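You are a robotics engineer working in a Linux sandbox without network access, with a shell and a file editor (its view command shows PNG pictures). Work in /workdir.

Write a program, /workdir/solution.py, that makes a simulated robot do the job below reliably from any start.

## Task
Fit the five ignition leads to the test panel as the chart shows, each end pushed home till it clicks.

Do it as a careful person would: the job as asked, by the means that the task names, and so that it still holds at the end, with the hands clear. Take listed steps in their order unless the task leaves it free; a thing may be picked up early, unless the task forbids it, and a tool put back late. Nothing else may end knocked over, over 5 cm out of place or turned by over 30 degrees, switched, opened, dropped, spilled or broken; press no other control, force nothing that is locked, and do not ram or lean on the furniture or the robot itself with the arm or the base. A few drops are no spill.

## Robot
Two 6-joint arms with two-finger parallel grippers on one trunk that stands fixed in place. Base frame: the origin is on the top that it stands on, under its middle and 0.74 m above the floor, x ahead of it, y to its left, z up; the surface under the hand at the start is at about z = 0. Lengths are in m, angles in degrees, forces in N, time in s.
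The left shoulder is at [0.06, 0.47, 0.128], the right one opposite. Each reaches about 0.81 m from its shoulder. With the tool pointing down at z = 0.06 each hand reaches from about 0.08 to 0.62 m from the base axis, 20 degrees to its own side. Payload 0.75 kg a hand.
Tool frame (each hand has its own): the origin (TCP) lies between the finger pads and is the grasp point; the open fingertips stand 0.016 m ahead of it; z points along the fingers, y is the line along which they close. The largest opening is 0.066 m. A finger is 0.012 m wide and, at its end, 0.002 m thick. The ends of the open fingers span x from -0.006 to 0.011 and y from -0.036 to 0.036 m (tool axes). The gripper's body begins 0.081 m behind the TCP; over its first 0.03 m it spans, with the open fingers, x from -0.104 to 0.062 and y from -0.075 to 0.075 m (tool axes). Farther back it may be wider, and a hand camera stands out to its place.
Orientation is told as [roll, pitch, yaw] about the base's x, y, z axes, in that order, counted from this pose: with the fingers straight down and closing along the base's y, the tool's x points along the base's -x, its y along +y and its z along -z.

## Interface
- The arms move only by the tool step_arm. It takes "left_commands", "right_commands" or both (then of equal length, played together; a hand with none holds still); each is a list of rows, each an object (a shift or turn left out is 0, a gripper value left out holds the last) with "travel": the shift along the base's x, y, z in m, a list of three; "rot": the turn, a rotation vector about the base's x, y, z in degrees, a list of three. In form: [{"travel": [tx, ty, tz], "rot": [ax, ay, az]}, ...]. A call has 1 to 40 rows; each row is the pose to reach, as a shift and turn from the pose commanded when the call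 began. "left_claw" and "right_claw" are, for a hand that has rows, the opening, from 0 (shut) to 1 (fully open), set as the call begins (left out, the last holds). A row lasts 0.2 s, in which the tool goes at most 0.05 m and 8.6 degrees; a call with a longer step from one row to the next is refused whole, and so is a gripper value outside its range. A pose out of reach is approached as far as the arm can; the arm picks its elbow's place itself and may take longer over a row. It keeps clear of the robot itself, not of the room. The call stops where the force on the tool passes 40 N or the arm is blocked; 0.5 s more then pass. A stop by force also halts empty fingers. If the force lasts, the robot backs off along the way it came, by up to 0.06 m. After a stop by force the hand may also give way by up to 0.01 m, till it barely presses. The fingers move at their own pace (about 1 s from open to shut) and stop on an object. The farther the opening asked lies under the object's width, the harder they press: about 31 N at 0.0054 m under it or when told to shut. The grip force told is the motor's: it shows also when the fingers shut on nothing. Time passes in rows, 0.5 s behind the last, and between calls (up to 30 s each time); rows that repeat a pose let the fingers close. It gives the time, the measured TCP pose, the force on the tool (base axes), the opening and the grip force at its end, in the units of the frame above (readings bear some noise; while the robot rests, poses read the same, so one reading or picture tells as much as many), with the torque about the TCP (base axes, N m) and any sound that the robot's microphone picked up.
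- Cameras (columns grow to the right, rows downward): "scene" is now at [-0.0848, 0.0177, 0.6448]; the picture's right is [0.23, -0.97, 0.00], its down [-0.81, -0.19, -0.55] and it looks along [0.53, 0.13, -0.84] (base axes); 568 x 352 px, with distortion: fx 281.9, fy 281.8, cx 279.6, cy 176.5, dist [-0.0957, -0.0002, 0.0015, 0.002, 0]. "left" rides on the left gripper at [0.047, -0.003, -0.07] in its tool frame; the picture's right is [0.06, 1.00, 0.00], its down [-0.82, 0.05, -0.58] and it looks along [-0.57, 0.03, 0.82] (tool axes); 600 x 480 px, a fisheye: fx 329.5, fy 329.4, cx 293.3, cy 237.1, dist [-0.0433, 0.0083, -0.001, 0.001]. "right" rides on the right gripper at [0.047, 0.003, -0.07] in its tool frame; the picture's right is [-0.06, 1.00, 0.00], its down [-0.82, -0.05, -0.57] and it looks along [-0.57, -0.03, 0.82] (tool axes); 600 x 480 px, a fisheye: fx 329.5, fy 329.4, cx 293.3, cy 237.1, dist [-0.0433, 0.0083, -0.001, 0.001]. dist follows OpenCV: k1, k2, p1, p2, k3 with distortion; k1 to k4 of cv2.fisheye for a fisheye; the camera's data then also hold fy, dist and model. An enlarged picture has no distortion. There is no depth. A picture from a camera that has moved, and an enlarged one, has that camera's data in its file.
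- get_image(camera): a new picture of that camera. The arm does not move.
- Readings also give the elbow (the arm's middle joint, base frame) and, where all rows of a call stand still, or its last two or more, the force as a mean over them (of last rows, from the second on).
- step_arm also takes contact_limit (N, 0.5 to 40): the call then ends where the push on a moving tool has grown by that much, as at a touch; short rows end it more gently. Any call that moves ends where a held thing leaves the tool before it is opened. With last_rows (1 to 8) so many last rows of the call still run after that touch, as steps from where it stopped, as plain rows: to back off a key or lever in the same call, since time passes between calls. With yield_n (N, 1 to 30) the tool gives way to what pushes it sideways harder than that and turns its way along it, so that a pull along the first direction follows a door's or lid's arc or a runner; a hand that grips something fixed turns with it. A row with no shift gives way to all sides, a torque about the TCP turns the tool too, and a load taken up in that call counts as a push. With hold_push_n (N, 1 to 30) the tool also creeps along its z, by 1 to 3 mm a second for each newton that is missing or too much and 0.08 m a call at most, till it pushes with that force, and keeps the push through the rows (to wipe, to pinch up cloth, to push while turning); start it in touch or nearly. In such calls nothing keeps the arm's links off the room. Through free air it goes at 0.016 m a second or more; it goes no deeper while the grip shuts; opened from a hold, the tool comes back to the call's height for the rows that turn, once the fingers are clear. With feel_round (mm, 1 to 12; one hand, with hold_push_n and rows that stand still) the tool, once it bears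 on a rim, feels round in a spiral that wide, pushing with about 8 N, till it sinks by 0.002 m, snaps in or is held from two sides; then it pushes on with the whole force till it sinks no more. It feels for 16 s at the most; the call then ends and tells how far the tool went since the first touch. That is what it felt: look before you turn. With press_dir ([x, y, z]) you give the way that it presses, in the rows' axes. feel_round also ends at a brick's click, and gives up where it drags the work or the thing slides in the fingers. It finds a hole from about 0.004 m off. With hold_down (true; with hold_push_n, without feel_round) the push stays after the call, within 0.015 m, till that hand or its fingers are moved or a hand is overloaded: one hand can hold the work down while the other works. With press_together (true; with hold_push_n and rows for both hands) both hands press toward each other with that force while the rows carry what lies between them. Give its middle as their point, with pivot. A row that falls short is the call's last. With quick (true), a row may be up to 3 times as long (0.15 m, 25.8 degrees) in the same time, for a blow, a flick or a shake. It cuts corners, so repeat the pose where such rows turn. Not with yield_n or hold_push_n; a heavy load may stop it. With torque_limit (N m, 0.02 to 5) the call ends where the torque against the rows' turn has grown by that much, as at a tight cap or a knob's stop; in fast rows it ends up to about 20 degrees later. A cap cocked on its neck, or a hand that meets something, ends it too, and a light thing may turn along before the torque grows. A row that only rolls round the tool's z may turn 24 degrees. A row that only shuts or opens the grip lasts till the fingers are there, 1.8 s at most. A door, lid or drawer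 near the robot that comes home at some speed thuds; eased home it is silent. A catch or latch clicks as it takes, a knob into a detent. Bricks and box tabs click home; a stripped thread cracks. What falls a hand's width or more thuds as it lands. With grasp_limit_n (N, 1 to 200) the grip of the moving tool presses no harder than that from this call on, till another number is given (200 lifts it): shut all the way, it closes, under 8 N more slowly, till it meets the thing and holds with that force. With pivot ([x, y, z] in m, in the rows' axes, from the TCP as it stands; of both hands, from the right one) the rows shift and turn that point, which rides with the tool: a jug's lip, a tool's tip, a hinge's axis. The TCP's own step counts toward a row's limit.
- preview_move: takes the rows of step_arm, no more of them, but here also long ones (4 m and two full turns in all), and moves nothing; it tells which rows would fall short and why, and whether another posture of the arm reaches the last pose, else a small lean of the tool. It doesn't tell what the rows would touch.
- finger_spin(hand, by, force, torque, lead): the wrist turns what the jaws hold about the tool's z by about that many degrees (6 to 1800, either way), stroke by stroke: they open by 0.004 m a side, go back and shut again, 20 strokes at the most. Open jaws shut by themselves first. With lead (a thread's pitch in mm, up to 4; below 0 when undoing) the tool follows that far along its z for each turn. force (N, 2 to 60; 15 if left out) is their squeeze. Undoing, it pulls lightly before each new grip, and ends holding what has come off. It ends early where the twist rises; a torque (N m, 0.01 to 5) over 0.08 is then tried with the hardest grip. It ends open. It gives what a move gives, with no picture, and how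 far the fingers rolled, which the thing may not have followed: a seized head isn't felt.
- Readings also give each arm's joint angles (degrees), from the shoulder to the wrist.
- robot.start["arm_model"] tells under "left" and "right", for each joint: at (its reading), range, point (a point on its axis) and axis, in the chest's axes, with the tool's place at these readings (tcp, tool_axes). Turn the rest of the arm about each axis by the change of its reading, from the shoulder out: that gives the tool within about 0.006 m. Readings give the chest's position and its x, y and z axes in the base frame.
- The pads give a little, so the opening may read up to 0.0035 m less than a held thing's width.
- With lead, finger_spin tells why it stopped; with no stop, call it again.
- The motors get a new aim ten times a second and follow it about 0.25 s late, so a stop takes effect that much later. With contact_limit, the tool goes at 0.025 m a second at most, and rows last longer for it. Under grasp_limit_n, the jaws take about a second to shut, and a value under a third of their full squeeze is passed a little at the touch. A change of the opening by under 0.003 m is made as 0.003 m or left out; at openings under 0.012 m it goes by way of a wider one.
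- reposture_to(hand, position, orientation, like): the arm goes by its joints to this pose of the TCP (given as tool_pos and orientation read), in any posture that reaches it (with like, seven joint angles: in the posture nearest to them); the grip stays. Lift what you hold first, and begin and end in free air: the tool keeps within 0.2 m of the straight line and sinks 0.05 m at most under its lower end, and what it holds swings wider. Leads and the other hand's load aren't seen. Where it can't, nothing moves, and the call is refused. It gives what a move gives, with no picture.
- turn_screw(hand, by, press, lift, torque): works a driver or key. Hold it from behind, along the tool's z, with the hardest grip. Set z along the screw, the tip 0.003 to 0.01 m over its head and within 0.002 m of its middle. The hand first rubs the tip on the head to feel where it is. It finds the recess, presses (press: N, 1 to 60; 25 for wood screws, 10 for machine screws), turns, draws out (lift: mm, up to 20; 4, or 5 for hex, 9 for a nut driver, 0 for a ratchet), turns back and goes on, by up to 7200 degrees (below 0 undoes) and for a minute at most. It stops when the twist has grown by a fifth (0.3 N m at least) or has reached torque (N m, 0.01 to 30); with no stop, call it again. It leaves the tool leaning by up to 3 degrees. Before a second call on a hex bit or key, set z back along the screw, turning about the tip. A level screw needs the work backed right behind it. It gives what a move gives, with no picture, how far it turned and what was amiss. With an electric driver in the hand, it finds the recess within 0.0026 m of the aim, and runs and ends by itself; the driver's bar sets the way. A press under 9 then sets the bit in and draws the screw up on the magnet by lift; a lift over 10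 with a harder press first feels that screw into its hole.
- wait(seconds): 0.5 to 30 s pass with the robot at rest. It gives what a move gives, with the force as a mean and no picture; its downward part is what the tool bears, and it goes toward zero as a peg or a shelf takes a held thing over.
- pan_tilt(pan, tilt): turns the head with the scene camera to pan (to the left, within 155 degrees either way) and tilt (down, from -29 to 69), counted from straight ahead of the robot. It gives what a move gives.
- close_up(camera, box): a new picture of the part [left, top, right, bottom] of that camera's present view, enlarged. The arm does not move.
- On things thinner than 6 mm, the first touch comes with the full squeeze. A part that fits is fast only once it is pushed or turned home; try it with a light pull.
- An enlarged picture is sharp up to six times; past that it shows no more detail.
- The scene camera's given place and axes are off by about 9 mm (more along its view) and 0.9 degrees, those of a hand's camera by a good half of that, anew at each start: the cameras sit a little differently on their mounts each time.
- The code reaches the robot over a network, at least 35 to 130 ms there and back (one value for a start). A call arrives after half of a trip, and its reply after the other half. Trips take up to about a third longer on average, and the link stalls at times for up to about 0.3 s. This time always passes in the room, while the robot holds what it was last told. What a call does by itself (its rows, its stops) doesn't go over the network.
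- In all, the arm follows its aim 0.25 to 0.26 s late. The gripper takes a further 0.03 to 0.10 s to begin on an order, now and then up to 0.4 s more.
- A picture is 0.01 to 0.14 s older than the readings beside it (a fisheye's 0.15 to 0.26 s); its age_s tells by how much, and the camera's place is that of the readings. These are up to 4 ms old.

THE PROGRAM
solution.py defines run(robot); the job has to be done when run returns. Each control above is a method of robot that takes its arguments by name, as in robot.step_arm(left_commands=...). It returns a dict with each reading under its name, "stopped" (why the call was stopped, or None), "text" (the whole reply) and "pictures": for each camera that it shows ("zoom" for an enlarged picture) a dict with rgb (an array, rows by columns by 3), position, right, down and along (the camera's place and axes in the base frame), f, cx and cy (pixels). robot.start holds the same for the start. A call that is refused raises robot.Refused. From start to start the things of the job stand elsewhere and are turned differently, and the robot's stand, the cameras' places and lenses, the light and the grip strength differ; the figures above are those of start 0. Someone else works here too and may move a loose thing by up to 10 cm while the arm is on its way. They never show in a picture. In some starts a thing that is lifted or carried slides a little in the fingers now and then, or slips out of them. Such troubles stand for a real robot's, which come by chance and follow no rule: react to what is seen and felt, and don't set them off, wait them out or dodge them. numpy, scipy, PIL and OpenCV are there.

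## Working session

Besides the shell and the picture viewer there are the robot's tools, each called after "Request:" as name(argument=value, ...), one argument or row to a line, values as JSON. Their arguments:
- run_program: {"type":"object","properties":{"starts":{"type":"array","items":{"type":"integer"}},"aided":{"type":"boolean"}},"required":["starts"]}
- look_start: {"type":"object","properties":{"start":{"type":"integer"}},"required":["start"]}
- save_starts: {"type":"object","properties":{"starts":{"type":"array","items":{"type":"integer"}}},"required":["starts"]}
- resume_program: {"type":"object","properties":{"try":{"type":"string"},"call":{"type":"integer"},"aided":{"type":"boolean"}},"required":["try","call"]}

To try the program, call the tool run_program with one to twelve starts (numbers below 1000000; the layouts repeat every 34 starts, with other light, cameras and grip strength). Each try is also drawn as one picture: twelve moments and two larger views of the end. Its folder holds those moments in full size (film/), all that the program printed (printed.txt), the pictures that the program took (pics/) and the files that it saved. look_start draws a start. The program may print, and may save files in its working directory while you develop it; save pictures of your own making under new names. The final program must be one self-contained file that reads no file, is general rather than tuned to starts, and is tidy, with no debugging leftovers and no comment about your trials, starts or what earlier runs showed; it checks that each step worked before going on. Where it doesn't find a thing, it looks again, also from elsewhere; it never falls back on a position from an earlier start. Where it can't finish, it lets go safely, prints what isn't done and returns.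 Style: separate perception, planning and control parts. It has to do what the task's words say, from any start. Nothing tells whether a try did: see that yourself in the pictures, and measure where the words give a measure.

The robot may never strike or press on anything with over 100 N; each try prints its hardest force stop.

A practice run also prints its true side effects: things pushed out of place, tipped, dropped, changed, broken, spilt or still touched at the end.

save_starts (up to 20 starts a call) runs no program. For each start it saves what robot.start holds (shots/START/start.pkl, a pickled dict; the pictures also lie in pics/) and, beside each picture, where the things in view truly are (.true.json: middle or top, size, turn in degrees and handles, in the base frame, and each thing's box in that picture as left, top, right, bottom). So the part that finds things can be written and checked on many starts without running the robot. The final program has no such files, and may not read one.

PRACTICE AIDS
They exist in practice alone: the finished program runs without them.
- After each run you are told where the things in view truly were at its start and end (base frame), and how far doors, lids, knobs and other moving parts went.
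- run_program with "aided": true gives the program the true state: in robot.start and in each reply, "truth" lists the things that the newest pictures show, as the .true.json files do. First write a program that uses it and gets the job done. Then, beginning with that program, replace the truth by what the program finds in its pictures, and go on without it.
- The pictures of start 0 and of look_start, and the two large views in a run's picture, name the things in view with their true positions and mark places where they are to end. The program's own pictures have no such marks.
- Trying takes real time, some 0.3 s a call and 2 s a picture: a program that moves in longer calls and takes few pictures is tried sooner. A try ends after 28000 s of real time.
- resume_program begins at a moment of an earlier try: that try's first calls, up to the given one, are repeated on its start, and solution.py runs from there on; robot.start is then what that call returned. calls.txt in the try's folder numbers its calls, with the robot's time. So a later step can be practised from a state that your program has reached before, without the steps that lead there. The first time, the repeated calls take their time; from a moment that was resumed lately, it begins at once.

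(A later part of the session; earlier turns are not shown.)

```bash
cd /workdir && sed -n 1,600p solution.py
```

```text
"""Fit the five ignition leads to the test panel."""

import itertools
from dataclasses import dataclass, replace

import cv2
import numpy as np
from scipy import ndimage
from scipy.optimize import least_squares
from scipy.spatial.distance import cdist
from scipy.spatial.transform import Rotation

# ======================================================================================
# Geometry
# ======================================================================================

MM = 1e-3
X_AXIS, Y_AXIS, Z_AXIS = np.eye(3)
TOOL_DOWN = np.diag([-1.0, 1.0, -1.0])


def unit(v):
    return v / np.linalg.norm(v, axis=-1, keepdims=True)


def norm(v):
    return float(np.linalg.norm(v))


def ramp(x, low, high):
    return np.clip((x - low) / (high - low), 0, 1)


def grid(*spans):
    """All sums of steps along some directions; each span is (direction, half width, step)."""
    lines = [np.arange(-round(half / step), round(half / step) + 1)[:, None] * step * direction
             for direction, half, step in spans]
    return np.array([sum(steps) for steps in itertools.product(*lines)])


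BALL = unit(grid((X_AXIS, 1, 1), (Y_AXIS, 1, 1), (Z_AXIS, 1, 1)) + 1e-9)


def turn(rotvec):
    """Rotation matrix of a rotation vector in radians."""
    return cv2.Rodrigues(np.asarray(rotvec, float))[0]


def rotvec(matrix):
    return Rotation.from_matrix(matrix).as_rotvec()


def heading(yaw):
    """Level unit vector for a yaw in degrees."""
    return np.array([np.cos(np.radians(yaw)), np.sin(np.radians(yaw)), 0.0])


def yaw_of(v):
    return float(np.degrees(np.arctan2(v[1], v[0])))


def wrap(degrees):
    return (degrees + 180.0) % 360.0 - 180.0


def align(a, b):
    """Smallest rotation that takes direction a to direction b."""
    axis = np.cross(a, b)
    return turn(axis / max(norm(axis), 1e-12) * np.arctan2(norm(axis), a @ b))


def tool_axes(yaw, pitch, roll=0.0):
    """Fingers leaning forward by pitch, rolled about the level direction of yaw."""
    return Rotation.from_euler("ZXY", [yaw, roll, -pitch], degrees=True).as_matrix() @ TOOL_DOWN


@dataclass(frozen=True, eq=False)
class Pose:
    p: np.ndarray
    R: np.ndarray

    def __matmul__(self, other):
        return Pose(self.p + self.R @ other.p, self.R @ other.R)

    def inverse(self):
        return Pose(-self.R.T @ self.p, self.R.T)

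    def apply(self, points):
        return np.asarray(points) @ self.R.T + self.p

    def local(self, points):
        return (np.asarray(points) - self.p) @ self.R

    def moved(self, shift, spin=(0.0, 0.0, 0.0)):
        """Shifted, and turned about its own origin, along the parent's axes."""
        return Pose(self.p + shift, turn(spin) @ self.R)

    def to(self, other):
        """Shift and rotation vector that lead to the other pose."""
        return np.r_[other.p - self.p, rotvec(other.R @ self.R.T)]


class View:
    """A picture together with the camera that took it."""

    def __init__(self, picture, pose=None):
        self.picture = picture
        self.rgb = np.asarray(picture["rgb"])
        axes = np.stack([picture["right"], picture["down"], picture["along"]], 1)
        self.pose = pose or Pose(np.array(picture["position"], float),
                                 Rotation.from_matrix(axes).as_matrix())
        self.f = np.array([picture["f"], picture.get("fy", picture["f"])])
        self.centre = np.array([picture["cx"], picture["cy"]])
        self.model = picture.get("model")
        self.dist = np.array(picture.get("dist", ()), float)
        self.size = np.array(self.rgb.shape[1::-1])

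    def at(self, pose):
        return View(self.picture, pose)

    def project(self, points, pose=None):
        q = (pose or self.pose).local(points)
        n = q[..., :2] / np.maximum(q[..., 2:], 1e-4)
        r2 = np.sum(n * n, -1, keepdims=True)
        if self.model == "fisheye":
            r = np.sqrt(r2) + 1e-12
            t = np.arctan(r)
            n = n / r * t * np.polyval(np.r_[self.dist[::-1], 1.0], t * t)
        elif self.model:
            k1, k2, p1, p2, k3 = self.dist
            x, y, s = n[..., :1], n[..., 1:], np.minimum(r2, 2.5)
            n = n * (1 + k1 * s + k2 * s ** 2 + k3 * s ** 3) + np.concatenate(
                [2 * p1 * x * y + p2 * (r2 + 2 * x * x), p1 * (r2 + 2 * y * y) + 2 * p2 * x * y], -1)
        return n * self.f + self.centre

    def rays(self, pixels):
        n = (np.atleast_2d(pixels).astype(float) - self.centre) / self.f
        if self.model:
            undistort = cv2.fisheye.undistortPoints if self.model == "fisheye" else cv2.undistortPoints
            n = undistort(n.reshape(-1, 1, 2), np.eye(3), self.dist)[:, 0]
        return unit(np.c_[n, np.ones(len(n))]) @ self.pose.R.T

    def on_level(self, pixels, z):
        rays = self.rays(pixels)
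        return self.pose.p + rays * ((z - self.pose.p[2]) / rays[:, 2:])

    def shows(self, pixels, margin=2.0):
        return np.all((pixels >= margin) & (pixels <= self.size - 1 - margin), -1)

    def pixels_per_metre(self, point):
        return self.f[0] / max(self.pose.local(point)[2], 0.02)


# ======================================================================================
# The parts: their shapes, and what the chart asks for
# ======================================================================================


def tower(angle):
    return 0.0, 31 * np.cos(np.radians(angle)), 31 * np.sin(np.radians(angle))


# Panel frame: origin on the bench under the mouth of the middle tower, x into the sockets.
CAP_HEIGHT = 80 * MM
SOCKETS = {name: np.array(place) * MM + CAP_HEIGHT * Z_AXIS for name, place in {
    "1": (4, 210, -16), "2": (4, 168, -16), "3": (4, 126, -16), "4": (4, 84, -16),
    "white": tower(20), "yellow": tower(110), "green": tower(200), "blue": tower(290),
    "middle": (0, 0, 0), "coil": (0, -88, -8)}.items()}
OUTERMOST = "1", "coil"

# The chart's leads from the bottom of the cap upward, so that no plug is in the fingers' way.
# Each has the hand that fits it best and its two ends, in the order in which they are best fitted.
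CHART = [("left", (("boot", "2"), ("orange", "blue"))),
         ("right", (("orange", "green"), ("boot", "4"))),
         ("right", (("grey", "coil"), ("grey", "middle"))),
         ("left", (("boot", "1"), ("orange", "white"))),
         ("left", (("boot", "3"), ("orange", "yellow")))]
PLUG_FOR = {socket: kind for _, ends in CHART for kind, socket in ends}

# Solid parts of the panel and of what stands round it: x, y and z from and to.
PANEL_BOXES = np.array([
    (13, 103, -135, 254, 0, 7),         # foot plate
    (4, 44, 60, 236, 42, 97),           # block with the spark plugs
    (0, 44, -45, 45, 35, 125),          # distributor cap
    (0, 44, -112, -64, 48, 96),         # coil
    (42, 50, -119, 238, 0, 147),        # board
    (100, 275, 196, 224, 0, 120),       # legs of the chart
    (100, 275, -106, -78, 0, 120),
    (186, 275, -156, 274, 113, 600),    # chart
    (312, 500, -900, 900, 0, 900),      # wall
]).reshape(-1, 3, 2) * MM
BENCH_SIDES = -500 * MM, 660 * MM


def hole_radius(name):
    return (5.6 if name.isdigit() else 4.15) * MM


@dataclass(frozen=True, eq=False)
class PlugShape:
    """A turned part: (distance from the tip, radius), ending in a stub of its cable."""
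    profile: np.ndarray
    nose: float
    shoulder: float
    length: float
    radius: float
    nose_radius: float


def plug_shape(nose, nose_radius, shoulder, radius, neck):
    length = shoulder + 10
    profile = [(0, nose_radius - 0.8), (0.8, nose_radius), (nose, nose_radius), (nose, radius - 0.6),
               (nose + 0.6, radius), (shoulder, radius), (shoulder + neck, 5.4), (length, 4), (length, 3),
               (length + 12, 3)]
    return PlugShape(np.array(profile) * MM, *np.array([nose, shoulder, length, radius, nose_radius]) * MM)


SHAPES = {"boot": plug_shape(22, 5.4, 56, 8.5, 3),
          "orange": plug_shape(14, 4.0, 40, 7.5, 2),
          "grey": plug_shape(14, 4.0, 40, 7.5, 2)}

# Outline of the +y fingertip as the hand camera sees it (tool frame, y from the pad).
FINGER_OUTLINE = np.array([(14.3, 14.4, -12.0), (9.1, 1.45, 15.9), (9.1, -0.1, 15.9),
                           (-0.9, -0.1, 16.0), (-11.3, 2.8, -12.5)]) * MM
FULL_OPENING = 66 * MM
CABLE_LENGTH = 385 * MM


def finger_corners(opening, z):
    """Corners of the two fingers' cross-sections at a tool-frame z."""
    back = 16 * MM - z
    x = -0.9 * MM - min(0.365 * back, 18 * MM), 9.1 * MM + min(0.186 * back, 10 * MM)
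    y = opening / 2, opening / 2 + 1.5 * MM + min(0.46 * back, 22 * MM)
    return np.array([[(a, side * b, z) for a in x for b in y] for side in (-1, 1)])


@dataclass(frozen=True, eq=False)
class Plug:
    """One end of a lead: its tip, and the direction in which that points."""
    kind: str
    tip: np.ndarray
    axis: np.ndarray

    @property
    def shape(self):
        return SHAPES[self.kind]

    @property
    def middle(self):
        return self.at((self.shape.nose + self.shape.shoulder) / 2)

    @property
    def rear(self):
        return self.at(self.shape.length)

    def at(self, depth):
        return self.tip - depth * self.axis

    def seen_from(self, frame):
        return self.carried_by(frame.inverse())

    def carried_by(self, frame):
        return Plug(self.kind, frame.apply(self.tip), frame.R @ self.axis)

    def moved(self, shift, spin):
        """Shifted, and turned about the middle of its body."""
        R = turn(spin)
        return Plug(self.kind, self.middle + shift + R @ (self.tip - self.middle), R @ self.axis)


# ======================================================================================
# The arm's model
# ======================================================================================

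JOINTS = [0, 1, 3, 4, 5, 6]
SIDES = {"left": 1, "right": -1}
ORIGIN = Pose(np.zeros(3), np.eye(3))


def frame_of(position, axes):
    return Pose(np.array(position, float), Rotation.from_matrix(np.transpose(axes)).as_matrix())


@dataclass(frozen=True, eq=False)
class Kinematics:
    """One arm as a chain of six turning axes in the base frame, as it stands at the angles `home`."""
    home: np.ndarray
    limits: np.ndarray
    points: np.ndarray
    axes: np.ndarray
    tool: Pose

    @classmethod
    def of(cls, start, hand):
        model, chest = start["arm_model"][hand], frame_of(start["chest position"], start["chest axes"])
        return cls(np.radians(model["at"])[JOINTS], np.radians(model["range"])[JOINTS],
                   chest.apply(np.array(model["point"])[JOINTS]), unit(np.array(model["axis"])[JOINTS]) @ chest.R.T,
                   chest @ frame_of(model["tcp"], model["tool_axes"]))

    def corrected(self, base, offsets, tool):
        """The same arm on a displaced base, with offsets in its joints and a displaced tool."""
        return Kinematics(self.home - offsets, self.limits, base.apply(self.points), self.axes @ base.R.T,
                          base @ self.tool @ tool)

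    def chain(self, angles):
        """The tool's pose, and a point on each axis with its direction."""
        R, p = np.eye(3), np.zeros(3)
        points, axes = np.empty((6, 3)), np.empty((6, 3))
        for j in range(6):
            points[j], axes[j] = R @ self.points[j] + p, R @ self.axes[j]
            R = R @ turn(self.axes[j] * (angles[j] - self.home[j]))
            p = points[j] - R @ self.points[j]
        return Pose(p, R) @ self.tool, points, axes

    def forward(self, angles):
        return self.chain(angles)[0]

    def inverse(self, pose, seed):
        """Joint angles near the seed that reach the pose, or None."""
        angles = np.array(seed, float)
        weights = np.array([1, 1, 1, 0.2, 0.2, 0.2])
        for _ in range(30):
            tool, points, axes = self.chain(angles)
            miss = tool.to(pose) * weights
            if norm(miss) < 0.02 * MM:
                return angles
            J = (np.c_[np.cross(axes, tool.p - points), axes] * weights).T
            step = np.linalg.solve(J.T @ J + 1e-5 * np.eye(6), J.T @ miss)
            angles += step * min(1.0, 0.5 / np.abs(step).max())
        return None

    def posture(self, pose):
        """Joint angles for the pose with the elbow up and the wrist unflipped, clear of the limits, or None."""
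        shoulder, elbow, wrist = self.points[[1, 2, 4]]
        upper, lower = norm(elbow - shoulder), norm(wrist - elbow)
        reach = pose.apply(self.tool.local(wrist)) - shoulder
        if norm(reach) > upper + lower - 8 * MM or norm(reach[:2]) < 0.1:
            return None
        azimuth = yaw_of(reach)
        angles = self.inverse(pose, np.radians([-azimuth, 0, 80, 0, 80, wrap(yaw_of(pose.R[:, 1]) - 90 - azimuth)]))
        if angles is None:
            return None
        angles = np.radians(wrap(np.degrees(angles)))
        inside = np.all(np.abs(angles - self.limits.mean(1)) < np.ptp(self.limits, axis=1) / 2 - 0.08)
        return angles if inside and angles[2] > 0.4 and angles[4] > 0.2 and abs(angles[3]) < 1.9 else None


# ======================================================================================
# Perception: edges, fingers and the panel
# ======================================================================================


def sample(image, pixels):
    """Bilinear samples of an image at an array of pixel positions with two leading axes."""
    pixels = np.asarray(pixels, np.float32)
    return cv2.remap(image, pixels[..., 0], pixels[..., 1], cv2.INTER_LINEAR,
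                     borderMode=cv2.BORDER_REPLICATE)


def blur(image, sigma):
    return cv2.GaussianBlur(image.astype(np.float32), (0, 0), sigma)


def log_value(view, sigma=0.6):
    return np.log(blur(view.rgb, sigma).max(2) + 12)


def normals_of(view, points, tangents, pose=None):
    """Pixels of points on a curve, and the curve's normals in the picture."""
    pixels = view.project(points, pose)
    along = unit(view.project(points + 1e-4 * tangents, pose) - pixels)
    return pixels, np.stack([along[..., 1], -along[..., 0]], -1)


def nearest_edges(image, pixels, normals, reach):
    """The strongest step near each pixel along its normal: rising in grey, any in colour."""
    steps = np.arange(-reach - 1, reach + 1.01, 0.5)
    profiles = sample(image, pixels[:, None] + steps[None, :, None] * normals[:, None])
    slope = profiles[:, 4:] - profiles[:, :-4]
    if slope.ndim == 3:
        slope = np.linalg.norm(slope, axis=2)
    steps = steps[2:-2]
    best = np.clip((slope * np.exp(-0.5 * (steps / reach) ** 2)).argmax(1), 1, len(steps) - 2)
    before, peak, after = (slope[np.arange(len(best)), best + k] for k in (-1, 0, 1))
    nudge = np.clip(0.5 * (before - after) / np.minimum(before - 2 * peak + after, -1e-6), -1, 1)
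    return pixels + (steps[best] + 0.5 * nudge)[:, None] * normals, peak


def robust(residuals, scale):
    """Residuals whose squares add up to a Cauchy loss."""
    return np.sign(residuals) * np.sqrt(np.log1p((residuals / scale) ** 2))


def solve(residuals, start):
    return least_squares(residuals, start, x_scale=1e-3, max_nfev=30).x


def finger_edges(opening):
    points, tangents = [], []
    for side in (-1, 1):
        corners = (FINGER_OUTLINE + [0, opening / 2, 0]) * [1, side, 1]
        for a, b, count in zip(corners, corners[1:], (14, 1, 8, 14)):
            points += [a + (b - a) * (k + 1) / (count + 1) for k in range(count)]
            tangents += [-side * unit(b - a)] * count
    return np.array(points), np.array(tangents)


def locate_camera_on_hand(view, nominal, opening):
    """The hand camera's pose in the tool frame from the outline of the fingers, or None."""
    points, tangents = finger_edges(opening)
    _, normals = normals_of(view, points, tangents, nominal)
    shifts = grid(*zip(nominal.R.T, [15 * MM] * 3, np.array([1.25, 1.25, 2.5]) * MM))
    pixels = view.project(points[None] - shifts[:, None], nominal)
    coarse, gap = log_value(view, view.f[0] / 250), view.f[0] / 150
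    contrast = sample(coarse, pixels + gap * normals) - sample(coarse, pixels - gap * normals)
    x = np.r_[shifts[np.clip(contrast, -0.4, 0.4).mean(1).argmax()], 0, 0, 0]
    image = blur(view.rgb, 0.6)
    for reach in (6, 3, 2):
        edges, strength = nearest_edges(image, view.project(points, nominal.moved(x[:3], x[3:])), normals, reach)

        def misses(x):
            return np.sum((view.project(points, nominal.moved(x[:3], x[3:])) - edges) * normals, 1)

        x = solve(lambda x: np.r_[robust(misses(x), reach / 4) * np.minimum(strength / 20, 1), x[3:] / 0.008], x)
    found = (np.abs(misses(x)) < 0.7) & (strength > 10)
    return nominal.moved(x[:3], x[3:]) if found.mean() > 0.75 else None


def guess_panel(view):
    """Rough pose of the panel from its red, yellow, green and blue parts."""
    r, g, b = np.moveaxis(np.log(blur(view.rgb, 0.8) + 12), 2, 0)
    tints = {"red": np.minimum(r - g, 0.7) - 2 * np.maximum(g - b - 0.25, 0), "yellow": np.minimum(r, g) - b,
             "green": g - np.maximum(r, b), "blue": b - r}
    marks = [("red", SOCKETS["coil"] + [0.02, y, 0.012]) for y in (-0.014, 0.014)]
    marks += [("red", SOCKETS["middle"] + [0.02, y, z]) for y, z in ((0.015, 0.03), (-0.03, 0.012))]
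    marks += [(name, SOCKETS[name] + [0.006, 0, 0.006]) for name in ("yellow", "green", "blue")]
    marks += [("blue", np.array([0.025, y, 0.005])) for y in np.linspace(-0.1, 0.24, 5)]
    x, y = np.meshgrid(np.arange(0.22, 0.62, 0.003), np.arange(-0.35, 0.25, 0.003))
    places = np.stack([x, y, 0 * x], -1)
    score = sum(sample(np.clip(tints[tint], 0, 0.7), view.project(places + mark)) for tint, mark in marks)
    return Pose(places.reshape(-1, 3)[blur(score, 1).argmax()], np.eye(3))


def hole_candidates(view, panel, names, slack):
    """Dark discs with a lighter rim in the plane of the sockets: (panel-frame place, radius, score)."""
    cell = 0.4 * MM
    places = np.array([SOCKETS[name] for name in names])
    low, high = places.min(0) - slack - 9 * MM, places.max(0) + slack + 9 * MM
    y, z = np.meshgrid(np.arange(low[1], high[1], cell), np.arange(low[2], high[2], cell))
    plane = np.stack([0 * y + places[:, 0].mean(), y, z], -1)
    pixels = view.project(panel.apply(plane))
    flat = sample(log_value(view), pixels)
    inner, rim = blur(flat, 1), cv2.dilate(flat, np.ones((3, 3), np.uint8))
    angles = np.linspace(0, 2 * np.pi, 16, endpoint=False)

    def aside(image, radius, angle):
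        return np.roll(image, (round(radius / cell * np.sin(angle)), round(radius / cell * np.cos(angle))), (0, 1))

    found, steps = [], np.empty((len(angles), *flat.shape), np.float32)
    for radius in {hole_radius(name) for name in names}:
        for step, angle in zip(steps, angles):
            step[:] = aside(rim, radius + 0.5 * MM, angle) - aside(inner, radius - 1.2 * MM, angle)
        steps.sort(0)
        score = blur(np.minimum(steps[2:9].mean(0), 1.5) * view.shows(pixels, 4), 1)
        peaks = (score == ndimage.maximum_filter(score, 15)) & (score > 0.15)
        found += [(plane[i, j], radius, score[i, j]) for i, j in zip(*np.nonzero(peaks))]
    return found


def match_holes(view, panel, names, slack):
    """Pixels of the sockets, by the shift, turn and scale of their pattern that explain most dark discs."""
    pairs = [(name, place, min(score, 0.6)) for place, radius, score in hole_candidates(view, panel, names, slack)
             for name in names if radius == hole_radius(name) and norm((place - SOCKETS[name])[1:]) < slack]
    if not pairs:
        return {}
    owners, places, scores = map(np.array, zip(*pairs))
    pattern, found = np.array([SOCKETS[name] for name in owners]) @ [0, 1, 1j], places @ [0, 1, 1j]
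    best, best_total = {}, 0.0
    for warp in grid((1, 3.5 * slack, 0.04), (1j, 2 * slack, 0.04)).ravel():
        shifts = found - pattern - warp * (pattern - pattern.mean())
        fits = scores * (1 - (np.abs(shifts[:, None] - shifts) / (2 * MM + slack / 6)) ** 2)
        fits = {name: np.maximum(fits, 0) * (owners == name) for name in names}
        totals = sum(fit.max(1) for fit in fits.values()) * (1 - 0.3 * np.abs(shifts / slack) ** 2 - abs(warp) / 2)
        k = totals.argmax()
        if totals[k] > best_total:
            best, best_total = {name: places[fit[k].argmax()] for name, fit in fits.items() if fit[k].any()}, totals[k]
    return {name: view.project(panel.apply(place)) for name, place in best.items()}


@dataclass
class Sighting:
    """Rims of sockets in one picture: panel-frame points and the edges that were found for them."""
    view: View
    camera: Pose
    names: list
    points: np.ndarray
    edges: np.ndarray
    normals: np.ndarray

    def misses(self, camera_in_panel):
        return np.sum((self.view.project(self.points, camera_in_panel) - self.edges) * self.normals, 1)

    def linearised(self):
        """Six misses, and their slopes by the camera's pose, that stand for all; rims may look too wide or narrow."""
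        misses = self.misses(self.camera)
        slopes = [(self.misses(self.camera.moved(step[:3], step[3:])) - misses) / 1e-5 for step in 1e-5 * np.eye(6)]
        table = np.r_[np.c_[np.ones_like(misses), np.transpose(slopes), misses], [3 * np.eye(8)[0]]]
        reduced = np.linalg.qr(table, mode="r")[1:7]
        return reduced[:, 1:7], reduced[:, 7]


def sight_sockets(view, hidden, panel, names, slack, doubt):
    """Fit the camera's pose in the panel frame to the rims of the sockets; None if none is seen.

    doubt is the spread (m, rad) of the pose that the view and the panel imply."""
    prior = panel.inverse() @ view.pose
    names = [name for name in names if view.shows(view.project(SOCKETS[name], prior), -60)]
    centres = match_holes(view, panel, names, slack) if names else {}
    if not centres:
        return None
    spread = np.repeat(doubt, 3)
    places, pixels = np.array([SOCKETS[name] for name in centres]), np.array(list(centres.values()))
    scale = view.f[0] / norm(places.mean(0) - prior.p) * MM
    x = np.zeros(6)
    for width in (4.0, 0.7):
        x = solve(lambda x: np.r_[3 * robust(view.project(places, prior.moved(x[:3], x[3:])) - pixels,
                                             width * scale).ravel(), x / spread], x)
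    angles = np.linspace(0, 2 * np.pi, 36, endpoint=False)
    circle = np.c_[0 * angles, np.cos(angles), np.sin(angles)]
    points = np.concatenate([SOCKETS[name] + hole_radius(name) * circle for name in names])
    tangents = np.tile(np.cross(X_AXIS, circle), (len(names), 1))
    image = blur(view.rgb, 0.6).max(2)
    usable = np.repeat([name in centres for name in names], len(angles))
    for reach in (max(1.2 * scale, 2), max(0.6 * scale, 1.5), max(0.4 * scale, 1.5)):
        rims, normals = normals_of(view, points, tangents, prior.moved(x[:3], x[3:]))
        edges, strength = nearest_edges(image, rims, normals, round(reach * 2) / 2)
        clear = (strength > 5) & view.shows(rims, 4) & ~sample(hidden, [rims, rims + 4 * normals]).any(0)
        usable = usable & clear
        seen = Sighting(view, prior, names, points[usable], edges[usable], normals[usable])
        x = solve(lambda x: np.r_[robust(seen.misses(prior.moved(x[:3], x[3:])), reach / 3), x / spread], x)
        pose = prior.moved(x[:3], x[3:])
        close = np.abs(np.sum((view.project(points, pose) - edges) * normals, 1)) < max(0.7, reach / 3)
        good = (close & clear).reshape(len(names), -1)
        whole = good.mean(1) > 0.55
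        usable = np.repeat(whole, len(angles))
        if not whole.any():
            return None
    usable &= good.ravel()
    return Sighting(view, pose, [name for name, ok in zip(names, whole) if ok],
                    points[usable], edges[usable], normals[usable])


class Calibration:
    """Where an arm truly is at given readings, learnt from what its camera sees of the sockets."""

    SPREAD = np.r_[15 * MM, 15 * MM, 2 * MM, 0.002, 0.002, 0.015,      # base against the panel
                   0.02, 0.012, 0.012, 0.04, 0.04, 0.04,                # joints
                   [1.5 * MM] * 3, [0.01] * 3]                          # tool
    JITTER = np.repeat([0.15 * MM, 0.001], 3)

    def __init__(self, nominal, panel):
        self.nominal, self.panel, self.model = nominal, panel, nominal
        self.errors = np.zeros(len(self.SPREAD))
        self.fixes = []

    def arm(self, errors):
        x = errors * self.SPREAD
        base = self.panel.moved(x[:3], x[3:6]) @ self.panel.inverse()
        return self.nominal.corrected(base, x[6:12], ORIGIN.moved(x[12:15], x[15:]))

    def add(self, angles, mount, sighting):
        self.fixes.append((angles, mount, sighting.camera, *sighting.linearised()))
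        self.focus(angles)

    def focus(self, posture):
        """Fit the model anew, trusting the sightings from near this posture most."""
        whiteners = []
        for angles, _, _, slopes, _ in self.fixes:
            jitter = slopes * self.JITTER * (1 + norm(angles - posture) / 0.3)
            whiteners.append(np.linalg.inv(np.linalg.cholesky(np.eye(6) + jitter @ jitter.T)))

        def residuals(errors):
            arm, to_panel = self.arm(errors), self.panel.inverse()
            misses = [whiten @ (slopes @ camera.to(to_panel @ arm.forward(angles) @ mount) + miss)
                      for whiten, (angles, mount, camera, slopes, miss) in zip(whiteners, self.fixes)]
            return np.r_[4 * robust(np.ravel(misses), 4), errors]

        self.errors = least_squares(residuals, self.errors, max_nfev=25, ftol=1e-4).x
        self.model = self.arm(self.errors)


# ======================================================================================
# Perception: plugs and cables
# ======================================================================================

# The materials of the cable and of the nose for each kind of plug.
CABLE_OF = {"boot": "warm", "orange": "warm", "grey": "grey"}
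NOSE_OF = {"boot": "nose", "orange": "brass", "grey": "brass"}
UNTRACED = 28.0     # the cost of a cable that cannot be followed from end to end
```

```bash
cd /workdir && sed -n 601,1130p solution.py
```

```text
def bench_colour(pixels):
    """The commonest colour among the lighter of these pixels."""
    pixels = pixels.reshape(-1, 3)[::7]
    light = pixels.sum(1)
    return np.median(pixels[light > 0.55 * np.percentile(light, 80)], 0)


def materials(rgb, bench):
    """Soft masks of what the leads are made of, by colour relative to the bench."""
    r, g, b = np.moveaxis(np.log((rgb + 4) / (bench + 4)).astype(np.float32), -1, 0)
    red, yellow, light = r - g, g - b, (r + g + b) / 3
    warm, paint = ramp(red + yellow, 0.3, 0.7), ramp(-red, 0.17, 0.25)
    red = red + 0.2 * warm * ramp(rgb[..., 0], 230, 250)     # bright light clips the red of orange things
    return {"warm": warm,
            "orange": warm * ramp(red, 0.22, 0.4),
            "any": ramp(red + yellow, 0.6, 0.9) + ramp(-red - yellow, 0.17, 0.25),
            "brass": ramp(yellow, 0.18, 0.36) * ramp(yellow - 2 * red, -0.08, 0.08),
            "boot": ramp(-light, 0.55, 0.9) * (1 - warm) * (1 - paint),
            "nose": ramp(-light, 0.35, 0.65) * (1 - warm) * (1 - paint),
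            "grey": ramp(-red - yellow, 0.11, 0.23) * (1 - paint) * ramp(light, -0.9, -0.65)}


def fill_hulls(mask, view, solids):
    """Paint the picture of each solid, given by its corners, into the mask."""
    for corners in solids:
        pixels = np.clip(view.project(np.reshape(corners, (-1, 3))), -8000, 8000)
        cv2.fillConvexPoly(mask, cv2.convexHull(np.round(pixels * 16).astype(np.int32)), 1, shift=4)
    return mask


def blank(view):
    return np.zeros(view.size[::-1], np.uint8)


def plug_hull(plug, extra=0.0):
    ball = BALL * (plug.shape.radius + extra)
    return np.r_[plug.at(plug.shape.nose) + ball, plug.rear + ball]


def finger_mask(view, tool, opening):
    corners = np.stack([finger_corners(opening, z) for z in (16 * MM, -32 * MM)], 1)
    return fill_hulls(blank(view), view, tool.apply(corners))


class Silhouette:
    """Points on the outline of a plug in one picture, with their outward normals there."""

    def __init__(self, view, plug, hidden):
        depths, radii = plug.shape.profile.T
        eye = view.pose.p - plug.tip
        eye_depth = -eye @ plug.axis
        toward = eye + eye_depth * plug.axis
        distance = norm(toward)
        toward = toward / distance

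        def surface(depth, radius, angle):
            depth, radius, angle = (a[:, None] for a in np.broadcast_arrays(depth, radius, angle))
            return plug.at(depth) + radius * (np.cos(angle) * toward + np.sin(angle) * np.cross(plug.axis, toward))

        circle = np.linspace(-np.pi, np.pi, 40, endpoint=False)
        rings = [surface(depth, radius, circle) for depth, radius in zip(depths, radii)]
        self.mask = fill_hulls(blank(view), view, zip(rings, rings[1:]))
        points, tangents, places = [], [], []
        for k in range(len(depths) - 2):
            points.append(rings[k])
            tangents.append(unit(np.cross(plug.axis, rings[k] - plug.at(depths[k]))))
            places.append(np.full(len(circle), depths[k]))
            length = depths[k + 1] - depths[k]
            slope = (radii[k + 1] - radii[k]) / max(length, 1e-9)
            graze = (radii[k] - slope * (depths[k] - eye_depth)) / distance
            if length > 1.5 * MM and abs(graze) < 1:
                along = np.arange(0.5 * MM, length, MM)
                for angle in (np.arccos(graze), -np.arccos(graze)):
                    line = surface(depths[k] + along, radii[k] + slope * along, angle)
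                    points.append(line)
                    tangents.append(np.tile(unit(line[-1] - line[0]), (len(line), 1)))
                    places.append(depths[k] + along)
        points, places = np.concatenate(points), np.concatenate(places)
        pixels, normals = normals_of(view, points, np.concatenate(tangents))
        ahead, behind = sample(self.mask.astype(np.float32), [pixels + 1.8 * normals, pixels - 1.8 * normals])
        normals[ahead > behind] *= -1
        keep = (np.minimum(ahead, behind) < 0.15) & (np.maximum(ahead, behind) > 0.85) & view.shows(pixels, 4)
        keep &= ~sample(hidden, [pixels, pixels + 4 * normals]).any(0)
        self.points, self.normals, self.on_nose = points[keep], normals[keep], places[keep] < plug.shape.nose
        self.pivot = plug.middle

    def moved(self, shift, spin):
        return (self.points - self.pivot) @ turn(spin).T + self.pivot + shift


class PlugFinder:
    """Fits the outline of a plug to one picture, of which the hidden part tells nothing."""

    BLUR = 1.5 * MM

    def __init__(self, view, hidden):
        self.view, self.hidden = view, hidden
        self.image = blur(view.rgb, 0.6)
        self.masks = materials(self.image, bench_colour(self.image[hidden == 0]))

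    def search(self, plug, shifts, spins, bias=0.0, nose_weight=1.0):
        """For each spin the shift at which the outline best encloses the plug's colour: (score, plug), best first."""
        gap = 1.2 * MM * self.view.pixels_per_metre(plug.middle)
        layers = blur(np.dstack([self.masks[plug.kind], self.masks[NOSE_OF[plug.kind]], 1 - self.hidden]), gap / 2)
        colours = blur(self.image, gap / 2)
        found = []
        for spin in spins:
            turned = plug.moved(0.0, spin)
            outline = Silhouette(self.view, turned, blank(self.view))
            if len(outline.points) < 30:
                continue
            pixels = self.view.project(outline.points[None] + shifts[:, None])
            sides = pixels - gap * outline.normals, pixels + gap * outline.normals
            inner, outer = (sample(layers, side) for side in sides)
            step = np.abs(sample(colours, sides[0]) - sample(colours, sides[1])).max(2)
            contrast = np.where(outline.on_nose, (inner - outer)[..., 1], (inner - outer)[..., 0])
            lengthwise = unit(np.diff(self.view.project([turned.tip, turned.rear]), axis=0)[0])
            weights = (1 + 2 * np.abs(outline.normals @ lengthwise)) * inner[..., 2] * outer[..., 2]
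            weights[:, outline.on_nose] *= nose_weight
            scores = np.sum(weights * (0.7 * contrast + 0.3 * ramp(step, 5, 35)), 1) / (weights.sum(1) + 40)
            scores -= bias * np.linalg.norm(shifts, axis=1)
            found.append((scores.max(), turned.moved(shifts[scores.argmax()], np.zeros(3))))
        return sorted(found, key=lambda pair: -pair[0]) or [(0.0, plug)]

    def refine(self, plug, doubts):
        """The share of the outline that fits the edges, and the fitted plug; doubts(plug) adds what else is known."""
        scale = self.view.pixels_per_metre(plug.middle) * MM
        share = 0.0
        for reach in (1.2, 0.8, 0.5, 0.3):
            reach = max(round(2 * reach * scale) / 2, 2)
            outline = Silhouette(self.view, plug, self.hidden)
            if len(outline.points) < 30:
                return 0.0, plug
            edges, strength = nearest_edges(self.image, self.view.project(outline.points), outline.normals, reach)

            def misses(x):
                return np.sum((self.view.project(outline.moved(x[:3], x[3:])) - edges) * outline.normals, 1)

            x = solve(lambda x: np.r_[robust(misses(x), reach / 4) * np.minimum(strength / 15, 1),
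                                      doubts(plug.moved(x[:3], x[3:])), x[3:] @ plug.axis * 100], np.zeros(6))
            share = np.sum((np.abs(misses(x)) < 0.8) & (strength > 5)) / max(len(edges), 60)
            plug = plug.moved(x[:3], x[3:])
        return share, plug

    def best(self, plugs, doubts, unlikely=lambda plug: 0.0):
        """Of these rough places the one that fits best once it is refined, or None if none fits well."""
        rated = []
        for share, plug in (self.refine(plug, doubts) for plug in plugs):
            score = self.search(plug, np.zeros((1, 3)), np.zeros((1, 3)))[0][0]
            rated.append((score + share - unlikely(plug), score, share, plug))
        _, score, share, plug = max(rated, key=lambda entry: entry[0])
        return plug if score > 0.15 and share > 0.6 else None

    def lying(self, guess, slack):
        """The plug near the guess, on the bench or on top of something, or None."""
        across, sight = unit(np.cross(Z_AXIS, guess.axis)), unit(guess.middle - self.view.pose.p)
        wide = grid((guess.axis, slack, 2 * MM), (across, slack, 2 * MM))

        def start(spin, raised=0.0, tilt=0.0):
            rough = guess.moved(-raised * sight, spin * Z_AXIS + tilt * across)
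            rough = self.search(rough, wide, grid((Z_AXIS, 0.3, 0.1)), bias=0.1 / slack)[0][1]
            sideways = np.cross(Z_AXIS, rough.axis)
            fine = grid((rough.axis, 2 * MM, MM), (sideways, MM, MM), (sight, 12 * MM, 3 * MM))
            return self.search(rough, fine, grid((Z_AXIS, 0.05, 0.05), (sideways, 0.15, 0.15)))[0][1]

        likely = [(0, 0), (np.pi, 0), (0, 18 * MM), (0, 36 * MM)]
        tilted = [(0, 8 * MM, tilt) for tilt in (0.25, -0.25, 0.5, -0.5)]
        turned = [(spin, 0) for spin in np.radians([36, -36, 72, -72, 108, -108, 144, -144])]
        for starts, slope in ((likely, 0.08), (tilted, 0.3), (turned, 0.08)):
            plug = self.best([start(*values) for values in starts], lambda plug: [plug.axis[2] / slope])
            if plug is not None:
                return plug
        return None

    def held(self, guess):
        """The plug between the fingers, or None; the view and the plugs are in the tool frame."""
        shifts = grid((X_AXIS, 12 * MM, MM), (Z_AXIS, 9 * MM, 1.5 * MM))
        found = self.search(guess, shifts, grid((Y_AXIS, 0.42, 0.07)), bias=4)
        return self.best([guess] + [plug for _, plug in found[:3]],
                         lambda plug: [plug.middle[1] / (0.3 * MM), plug.axis[1] / 0.01],
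                         lambda plug: norm(plug.axis - guess.axis) + 10 * norm(plug.middle - guess.middle))

    def standing_out(self, seated):
        """How much the picture looks like a plug in this socket, and by how much that stands short of home."""
        gaps = np.arange(-2 * MM, seated.shape.nose - 3 * MM, MM)
        spins = grid((Z_AXIS, 0.05, 0.05))
        score, plug = self.search(seated, -gaps[:, None] * seated.axis, spins, bias=6, nose_weight=0)[0]
        return score, (seated.middle - plug.middle) @ seated.axis

    def clutter(self, points):
        """How much of a cable or plug is seen at these points."""
        taken = cv2.erode(self.masks["any"] * (1 - self.hidden), np.ones((7, 7), np.uint8))
        return sample(taken, self.view.project(points))


@dataclass(frozen=True, eq=False)
class Front:
    """The heads of the courses that a cable may take, and which heads of the front before they continue."""
    places: np.ndarray
    yaws: np.ndarray
    costs: np.ndarray
    before: "Front" = None
    parents: np.ndarray = None

    def course(self, index):
        return (self.before.course(self.parents[index]) if self.before else []) + [self.places[index]]


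class BenchMap:
    """The bench from above at the height of the plugs, with a soft mask for each material."""

    LEVEL, CELL, STEP, BLUR = 7 * MM, MM, 5 * MM, 4.5 * MM
    LOW, HIGH = np.array([-0.06, -0.62]), np.array([0.68, 0.68])

    def __init__(self, pictures):
        """Each picture is a view with the mask of what hides the bench in it; the first to show a spot counts."""
        xs, ys = (np.arange(low, high, self.CELL) for low, high in zip(self.LOW, self.HIGH))
        row = ys[:, None] * Y_AXIS + self.LEVEL * Z_AXIS
        self.views = [view for view, _ in pictures]
        self.seen = np.zeros((len(xs), len(ys)), bool)
        self.masks = {name: np.zeros(self.seen.shape, np.float32) for name in materials(np.ones(3), np.ones(3))}
        for view, hidden in pictures:
            pixels = np.array([view.project(row + x * X_AXIS).astype(np.float32) for x in xs])
            ahead = np.array([view.pose.local(row + x * X_AXIS)[:, 2] > 0.05 for x in xs])
            fresh = ahead & view.shows(pixels) & ~self.seen & (sample(hidden, pixels) == 0)
            if fresh.sum() < 1000:
                continue
            rgb = sample(blur(view.rgb, 0.6), pixels)[fresh]
            for name, mask in materials(rgb, bench_colour(rgb)).items():
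                self.masks[name][fresh] = mask
            self.seen |= fresh
        self.masks["unseen"] = 1 - self.seen.astype(np.float32)
        taken = sum(self.masks[name] for name in ("orange", "boot", "grey")) > 0.6
        taken = cv2.morphologyEx(taken.astype(np.uint8), cv2.MORPH_OPEN, np.ones((3, 3), np.uint8))
        self.masks["room"] = cv2.distanceTransform(1 - taken, cv2.DIST_L2, 3) * self.CELL

    def cells(self, points):
        return ((np.asarray(points)[..., :2] - self.LOW) / self.CELL)[..., ::-1]

    def at(self, name, points):
        """A mask's values under an array of points."""
        cells = self.cells(points)
        count = cells.size // 2
        rows = np.resize(cells, (count // 1024 + 1, 1024, 2))
        return sample(self.masks[name], rows).ravel()[:count].reshape(cells.shape[:-1])

    def clutter(self, points):
        """How much of a cable or plug lies at these points."""
        return ramp(-self.at("room", points), -MM, 0)

    def shadow(self, plug):
        """Where a plug that is up in a socket appears on the map."""
        views = [view for view in self.views if view.shows(view.project(plug.at(plug.shape.length + 15 * MM)))]
        view = (views or self.views[-1:])[0]
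        tip, rear = view.on_level(view.project([plug.tip, plug.rear]), self.LEVEL)
        return Plug(plug.kind, rear + unit(tip - rear) * plug.shape.length, unit(tip - rear))

    def plug_scores(self, kind, middles, yaws):
        """How much a plug of this kind at each middle and yaw looks like what the map shows."""
        s = SHAPES[kind]
        along = np.c_[np.cos(yaws), np.sin(yaws)]
        across = along[:, ::-1] * [-1, 1]

        def share(name, first, last, *sides):
            back = np.linspace(first, last, 4) - (s.nose + s.shoulder) / 2
            offsets = np.stack([side * across - d * along for d in back for side in sides], 1)
            return self.at(name, middles[:, None, None] + offsets[None]).mean(-1)

        nose_name, wide = NOSE_OF[kind], s.radius + 5 * MM
        body = share(kind, s.nose + 4 * MM, s.shoulder - 2 * MM, -5 * MM, 0, 5 * MM)
        nose = share(nose_name, 2 * MM, s.nose - 5 * MM, 0)
        tail = np.minimum(share(kind, s.shoulder, s.length - 2 * MM, 0),
                          share(CABLE_OF[kind], s.length + 3 * MM, s.length + 12 * MM, 0) + 0.3)
        flanks = share(kind, s.nose + 2 * MM, s.shoulder - 2 * MM, -wide, wide)
        waist = share(kind, s.shoulder + 7 * MM, s.length + 8 * MM, -8 * MM, 8 * MM)
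        beyond = (share(nose_name, -9 * MM, -4 * MM, 0) + share(kind, 0, 6 * MM, -wide + 3 * MM, wide - 3 * MM)) / 2
        return body * (0.25 + 0.4 * nose + 0.35 * tail) - 0.25 * flanks - 0.2 * waist - 0.3 * beyond

    def plug_near(self, kind, middle, yaw):
        """The plug that fits the map best near this middle and yaw, after its score."""
        near = middle + grid((heading(yaw)[:2], 10 * MM, MM), (heading(yaw + 90)[:2], 2 * MM, MM))
        yaws = yaw + np.arange(-10, 11, 2)
        scores = self.plug_scores(kind, near, np.radians(yaws))
        weights = np.exp((scores - scores.max()) / 0.02)
        middle = np.r_[weights.sum(1) @ near / weights.sum(), SHAPES[kind].radius]
        axis = heading(weights.sum(0) @ yaws / weights.sum())
        return scores.max(), Plug(kind, middle + axis * (SHAPES[kind].nose + SHAPES[kind].shoulder) / 2, axis)

    def plugs(self):
        """Whatever looks like a lying plug, the plainest first. Its rear is the end that a cable leaves smoothly."""
        found = []
        yaws = np.arange(0, 360, 10)
        for kind in SHAPES:
            thick = cv2.erode((self.masks[kind] > 0.4).astype(np.uint8), np.ones((7, 7), np.uint8))
            middles = np.argwhere(thick[::2, ::2]) * 2 * self.CELL + self.LOW
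            if not len(middles):
                continue
            middles = middles[::len(middles) // 4000 + 1]
            scores = np.hstack([self.plug_scores(kind, middles, np.radians([yaw])) for yaw in yaws])
            while scores.max() > 0.45:
                i, j = np.unravel_index(scores.argmax(), scores.shape)
                ways = [self.plug_near(kind, middles[i], yaws[j] + turned) for turned in (0, 180)]
                score, plug = max(ways, key=lambda way: way[0] - 0.4 * self.follow(way[1], 25 * MM)[-1].costs[0])
                if score > 0.55:
                    found.append((score, plug))
                offset, axis = middles - plug.middle[:2], plug.axis
                scores[(np.abs(offset @ axis[:2]) < 30 * MM) & (np.abs(offset @ [-axis[1], axis[0]]) < 10 * MM)] = 0
        return [plug for _, plug in sorted(found, key=lambda pair: -pair[0])]

    def follow(self, plug, length):
        """Likely courses of the cable that leaves a plug, as the front that they have reached after each step."""
        step, bends = self.STEP, np.radians([0, -7, 7, -15, 15, -27, 27])
        fronts = [Front(plug.rear[None, :2], np.radians([yaw_of(-plug.axis)]), np.zeros(1))]
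        while len(fronts) * step < length:
            front = fronts[-1]
            parents = np.repeat(np.arange(len(front.yaws)), len(bends))
            bend = np.tile(bends, len(front.yaws))
            yaws = front.yaws[parents] + bend
            along = np.c_[np.cos(yaws), np.sin(yaws)]
            places = front.places[parents] + step * along
            side = 1.5 * MM * along[:, ::-1] * [-1, 1]
            probes = np.stack([places + side, places - side, places - along * step / 2])
            cover = sum(self.at(name, probes) for name in ("boot", "grey", "orange", "unseen"))
            support = np.maximum(self.at(CABLE_OF[plug.kind], probes), 0.75 * np.minimum(cover, 1))
            costs = front.costs[parents] + (1 - support.mean(0)) + 1.5 * bend ** 2
            order = np.argsort(costs)
            keys = np.c_[np.round(places / (2.5 * MM)), np.round(yaws / 0.2)][order] @ [1e7, 1e3, 1]
            keep = order[np.sort(np.unique(keys, return_index=True)[1])[:700]]
            keep = keep[costs[keep] < costs[keep[0]] + 9]
            fronts.append(Front(places[keep], yaws[keep], costs[keep], front, parents[keep]))
        return fronts

    def link(self, first, second, spare):
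        """The cheapest way to join two traces into one cable that looks longer by some steps: cost and course."""
        half = round(CABLE_LENGTH / 2 / self.STEP)
        front, best = first[half], (UNTRACED, np.zeros((0, 2)))
        for steps in range(half - 12, half + 8 + 2 * spare):
            other = second[steps]
            gaps = cdist(front.places, other.places)
            m, n = np.nonzero(gaps < 10 * MM)
            total = (front.costs[m] + other.costs[n] + (gaps[m, n] / (4 * MM)) ** 2
                     + 6 * (1 + np.cos(other.yaws[n] - front.yaws[m])) + ((steps - half - spare) / (5 + spare)) ** 2)
            if len(total) and total.min() < best[0]:
                k = total.argmin()
                best = total[k], np.array(front.course(m[k]) + other.course(n[k])[-2::-1])
        return best

    def leads(self, plugs, raised):
        """Every pair of plugs that could be the ends of one lead. The raised ones are up in their sockets.

        The cables keep their bend, so the plugs of a lying lead tend to be close together.
        """
        ends = plugs + raised
        traces = [self.follow(end, CABLE_LENGTH / 2 + 0.11) for end in ends]
        leads = []
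        for (a, first), (b, second) in itertools.combinations(zip(ends, traces), 2):
            matching = {a.kind, b.kind} in ({"boot", "orange"}, {"grey"})
            span = norm(a.rear - b.rear)
            if matching and span < CABLE_LENGTH + 0.06:
                cost, course = self.link(first, second, 6 * (b in raised))
                leads.append(Lead((a, b), cost + 4 * ramp(span, 0.06, 0.15) * (b in plugs), course))
        return leads


@dataclass(frozen=True, eq=False)
class Lead:
    """Two plugs, what speaks against a cable between them, and its course on the map as far as that is known."""
    ends: tuple
    cost: float
    course: np.ndarray

    @property
    def parts(self):
        """The middle lines of its plugs' bodies and of its cable."""
        return [np.linspace(end.at(end.shape.nose), end.rear, 9)[:, :2] for end in self.ends] + [self.course]

    @property
    def twisted(self):
        """Whether the two halves of its cable lie across each other, which keeps its plugs together."""
        half = len(self.course) // 2
        return cdist(self.course[:half - 8], self.course[half + 8:]).min(initial=1) < 6 * MM


def crossings(first, second):
    """Where two lines of points cross: the index on each, and the sine of the angle between them."""

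    def sides(points, others):
        return np.einsum("ik,ijk->ij", np.diff(points, axis=0)[:, ::-1] * [1, -1], others - points[:-1, None]) > 0

    def way(points, index):
        return unit(np.diff(stretch_of(points, index)[[0, -1]], axis=0)[0])

    if not len(first) or not len(second):
        return []
    pairs = np.argwhere(np.diff(sides(first, second)) & np.diff(sides(second, first)).T)
    return [(i, j, abs(np.linalg.det([way(first, i), way(second, j)]))) for i, j in pairs]


def stretch_of(points, index):
    return points[max(index - 3, 0):index + 5]


def roughness(view, points, index):
    """The sharpest step in brightness on the smoothest way along a line; an edge across it shows what lies on top."""
    stretch = stretch_of(points, index)
    middle = np.polyval(np.polyfit(np.linspace(-1, 1, len(stretch)), stretch, 2),
                        np.linspace(-0.85, 0.85, 8 * len(stretch))[:, None])
    across = unit(np.gradient(middle, axis=0))[:, ::-1] * [1, -1]
    ways = np.insert(middle + np.linspace(-2.5, 2.5, 11)[:, None, None] * MM * across, 2, BenchMap.LEVEL, axis=2)
    profiles = sample(log_value(view), view.project(ways))
    return np.abs(profiles[:, 3:] - profiles[:, :-3]).max(1).min() + 0.01


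def same_place(a, b):
    return a.kind == b.kind and norm(a.tip - b.tip) + norm(a.rear - b.rear) < 14 * MM


def best_pairing(leads):
    """The leads without a common end that explain the plugs best, and how well."""
    if not leads:
        return 0.0, []
    end = leads[0].ends[0]
    options = [best_pairing([lead for lead in leads if end not in lead.ends])]
    for lead in leads:
        if end in lead.ends:
            gain, rest = best_pairing([other for other in leads if not set(other.ends) & set(lead.ends)])
            options.append((gain + UNTRACED + 3 - lead.cost, [lead] + rest))
    return max(options, key=lambda option: option[0])


# ======================================================================================
# Planning: clearance
# ======================================================================================


def box_surface(*spans):
    lines = [np.linspace(low, high, int((high - low) / 14) + 2) for low, high in spans]
    points = np.array(list(itertools.product(*lines)))
    return points[np.any((points == np.min(spans, 1)) | (points == np.max(spans, 1)), axis=1)]


# The hand behind its fingers as balls in the tool frame: x, y, z and radius.
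HAND_BODY = MM * np.r_[
    np.pad(box_surface((-40, 40), (-75, 75), (-111, -81)), ((0, 0), (0, 1))),
    np.pad(box_surface((-104, -40), (-30, 30), (-125, -81)), ((0, 0), (0, 1))),
    [(47, 0, -70, 22), (52, 0, -90, 25), (0, 0, -135, 45), (0, 0, -170, 45), (0, 0, -200, 48)]]


def finger_balls(opening):
    corners = np.array([finger_corners(opening, z) for z in np.r_[16:-33:-6, -42:-82:-10] * MM])
    points = np.concatenate([corners, (corners[:, :, :2] + corners[:, :, 2:]) / 2], 2).reshape(-1, 3)
    return np.pad(points, ((0, 0), (0, 1)))


def plug_balls(plug):
    return np.c_[np.linspace(plug.tip, plug.rear, 6), np.full(6, plug.shape.radius)]


def rod_distances(points, a, b):
    along = np.clip((points - a) @ (b - a) / ((b - a) @ (b - a)), 0, 1)
    return np.linalg.norm(points - a - along[:, None] * (b - a), axis=1)


class Room:
    """What the hands have to keep off: the panel with its plugs, the chart, the wall and the robot."""

    ROBOT = [(np.zeros(3), 0.7 * Z_AXIS, 0.05)] + [
        (np.array([0.06, y, -0.1]), np.array([0.06, y, 0.08]), 0.11) for y in (-0.47, 0.47)]
    MIDDLE, HALF_FRONT = 55 * MM, 200 * MM

    def __init__(self, panel):
        self.panel = panel
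        self.plugged = set()

    def seated(self, socket):
        """A plug as it sits when it is home in that socket."""
        kind = PLUG_FOR[socket]
        return Plug(kind, SOCKETS[socket] + SHAPES[kind].nose * X_AXIS, X_AXIS).carried_by(self.panel)

    def fitted_plugs(self, but=None):
        return [self.seated(socket) for socket in self.plugged if socket != but]

    def outward(self, point, side):
        """How far a point is from the middle of the panel, toward one side."""
        return side * (self.panel.local(point)[1] - self.MIDDLE)

    def in_front(self, plug):
        """Whether a lying plug is where the leads will hang."""
        return abs(self.outward(plug.middle, 1)) < self.HALF_FRONT

    def under_leads(self, point, margin, but=None):
        """Whether the fitted leads, whose loops narrow toward the robot, hang over this point of the bench."""
        x, y, _ = self.panel.local(point)
        span = [SOCKETS[socket][1] for socket in self.plugged if socket != but]
        margin += 0.7 * min(x + 60 * MM, 0)
        return bool(span) and x > -175 * MM and min(span) - margin < y < max(span) + margin

    def swept(self, lead, socket, points):
        """The share of these points that a lead is dragged over on its way to the socket."""
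        goal = self.panel.apply(SOCKETS[socket] - 0.12 * X_AXIS)[:2]
        hull = cv2.convexHull(np.vstack([*lead.parts, goal]).astype(np.float32))
        return np.mean([cv2.pointPolygonTest(hull, point, False) > 0 for point in points.tolist()])

    def on_bench(self, point, margin=0.0):
        return BENCH_SIDES[0] + margin < self.panel.local(point)[1] < BENCH_SIDES[1] - margin

    def solids(self):
        """Hulls round what may hide the bench."""
        boxes = [self.panel.apply(list(itertools.product(*box))) for box in PANEL_BOXES[:5]]
        mast = np.array(list(itertools.product((-0.06, 0.045), (-0.05, 0.05), (0, 0.3))))
        return boxes + [mast] + [plug_hull(plug, 2 * MM) for plug in self.fitted_plugs()]

    def gap(self, frame, balls, but=None):
        """The least distance from balls, given in a frame, to anything but the bench and the plug in one socket."""
        points, radii = frame.apply(balls[:, :3]), balls[:, 3]
        local = self.panel.local(points)[:, None]
        outside = np.maximum(PANEL_BOXES[..., 0] - local, local - PANEL_BOXES[..., 1])
        gaps = np.where(outside.max(2) > 0, np.linalg.norm(np.maximum(outside, 0), axis=2), outside.max(2)).min(1)
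        for a, b, radius in self.ROBOT + [(plug.tip, plug.rear, plug.shape.radius) for plug in self.fitted_plugs(but)]:
            gaps = np.minimum(gaps, rod_distances(points, a, b) - radius)
        return float(np.min(gaps - radii))

    def gaps(self, model, angles, opening, but=None, held=None):
        """How far the fingers with their load are from things, and the rest of the arm from these and the bench."""
        tool, points, _ = model.chain(angles)
        forearm = np.c_[tool.local(np.linspace(points[4], points[2], 5)), np.full(5, 45 * MM)]
        body = np.r_[HAND_BODY, forearm]
        height = np.min(tool.apply(body[:, :3])[:, 2] - body[:, 3])
        fingers = finger_balls(opening)
```

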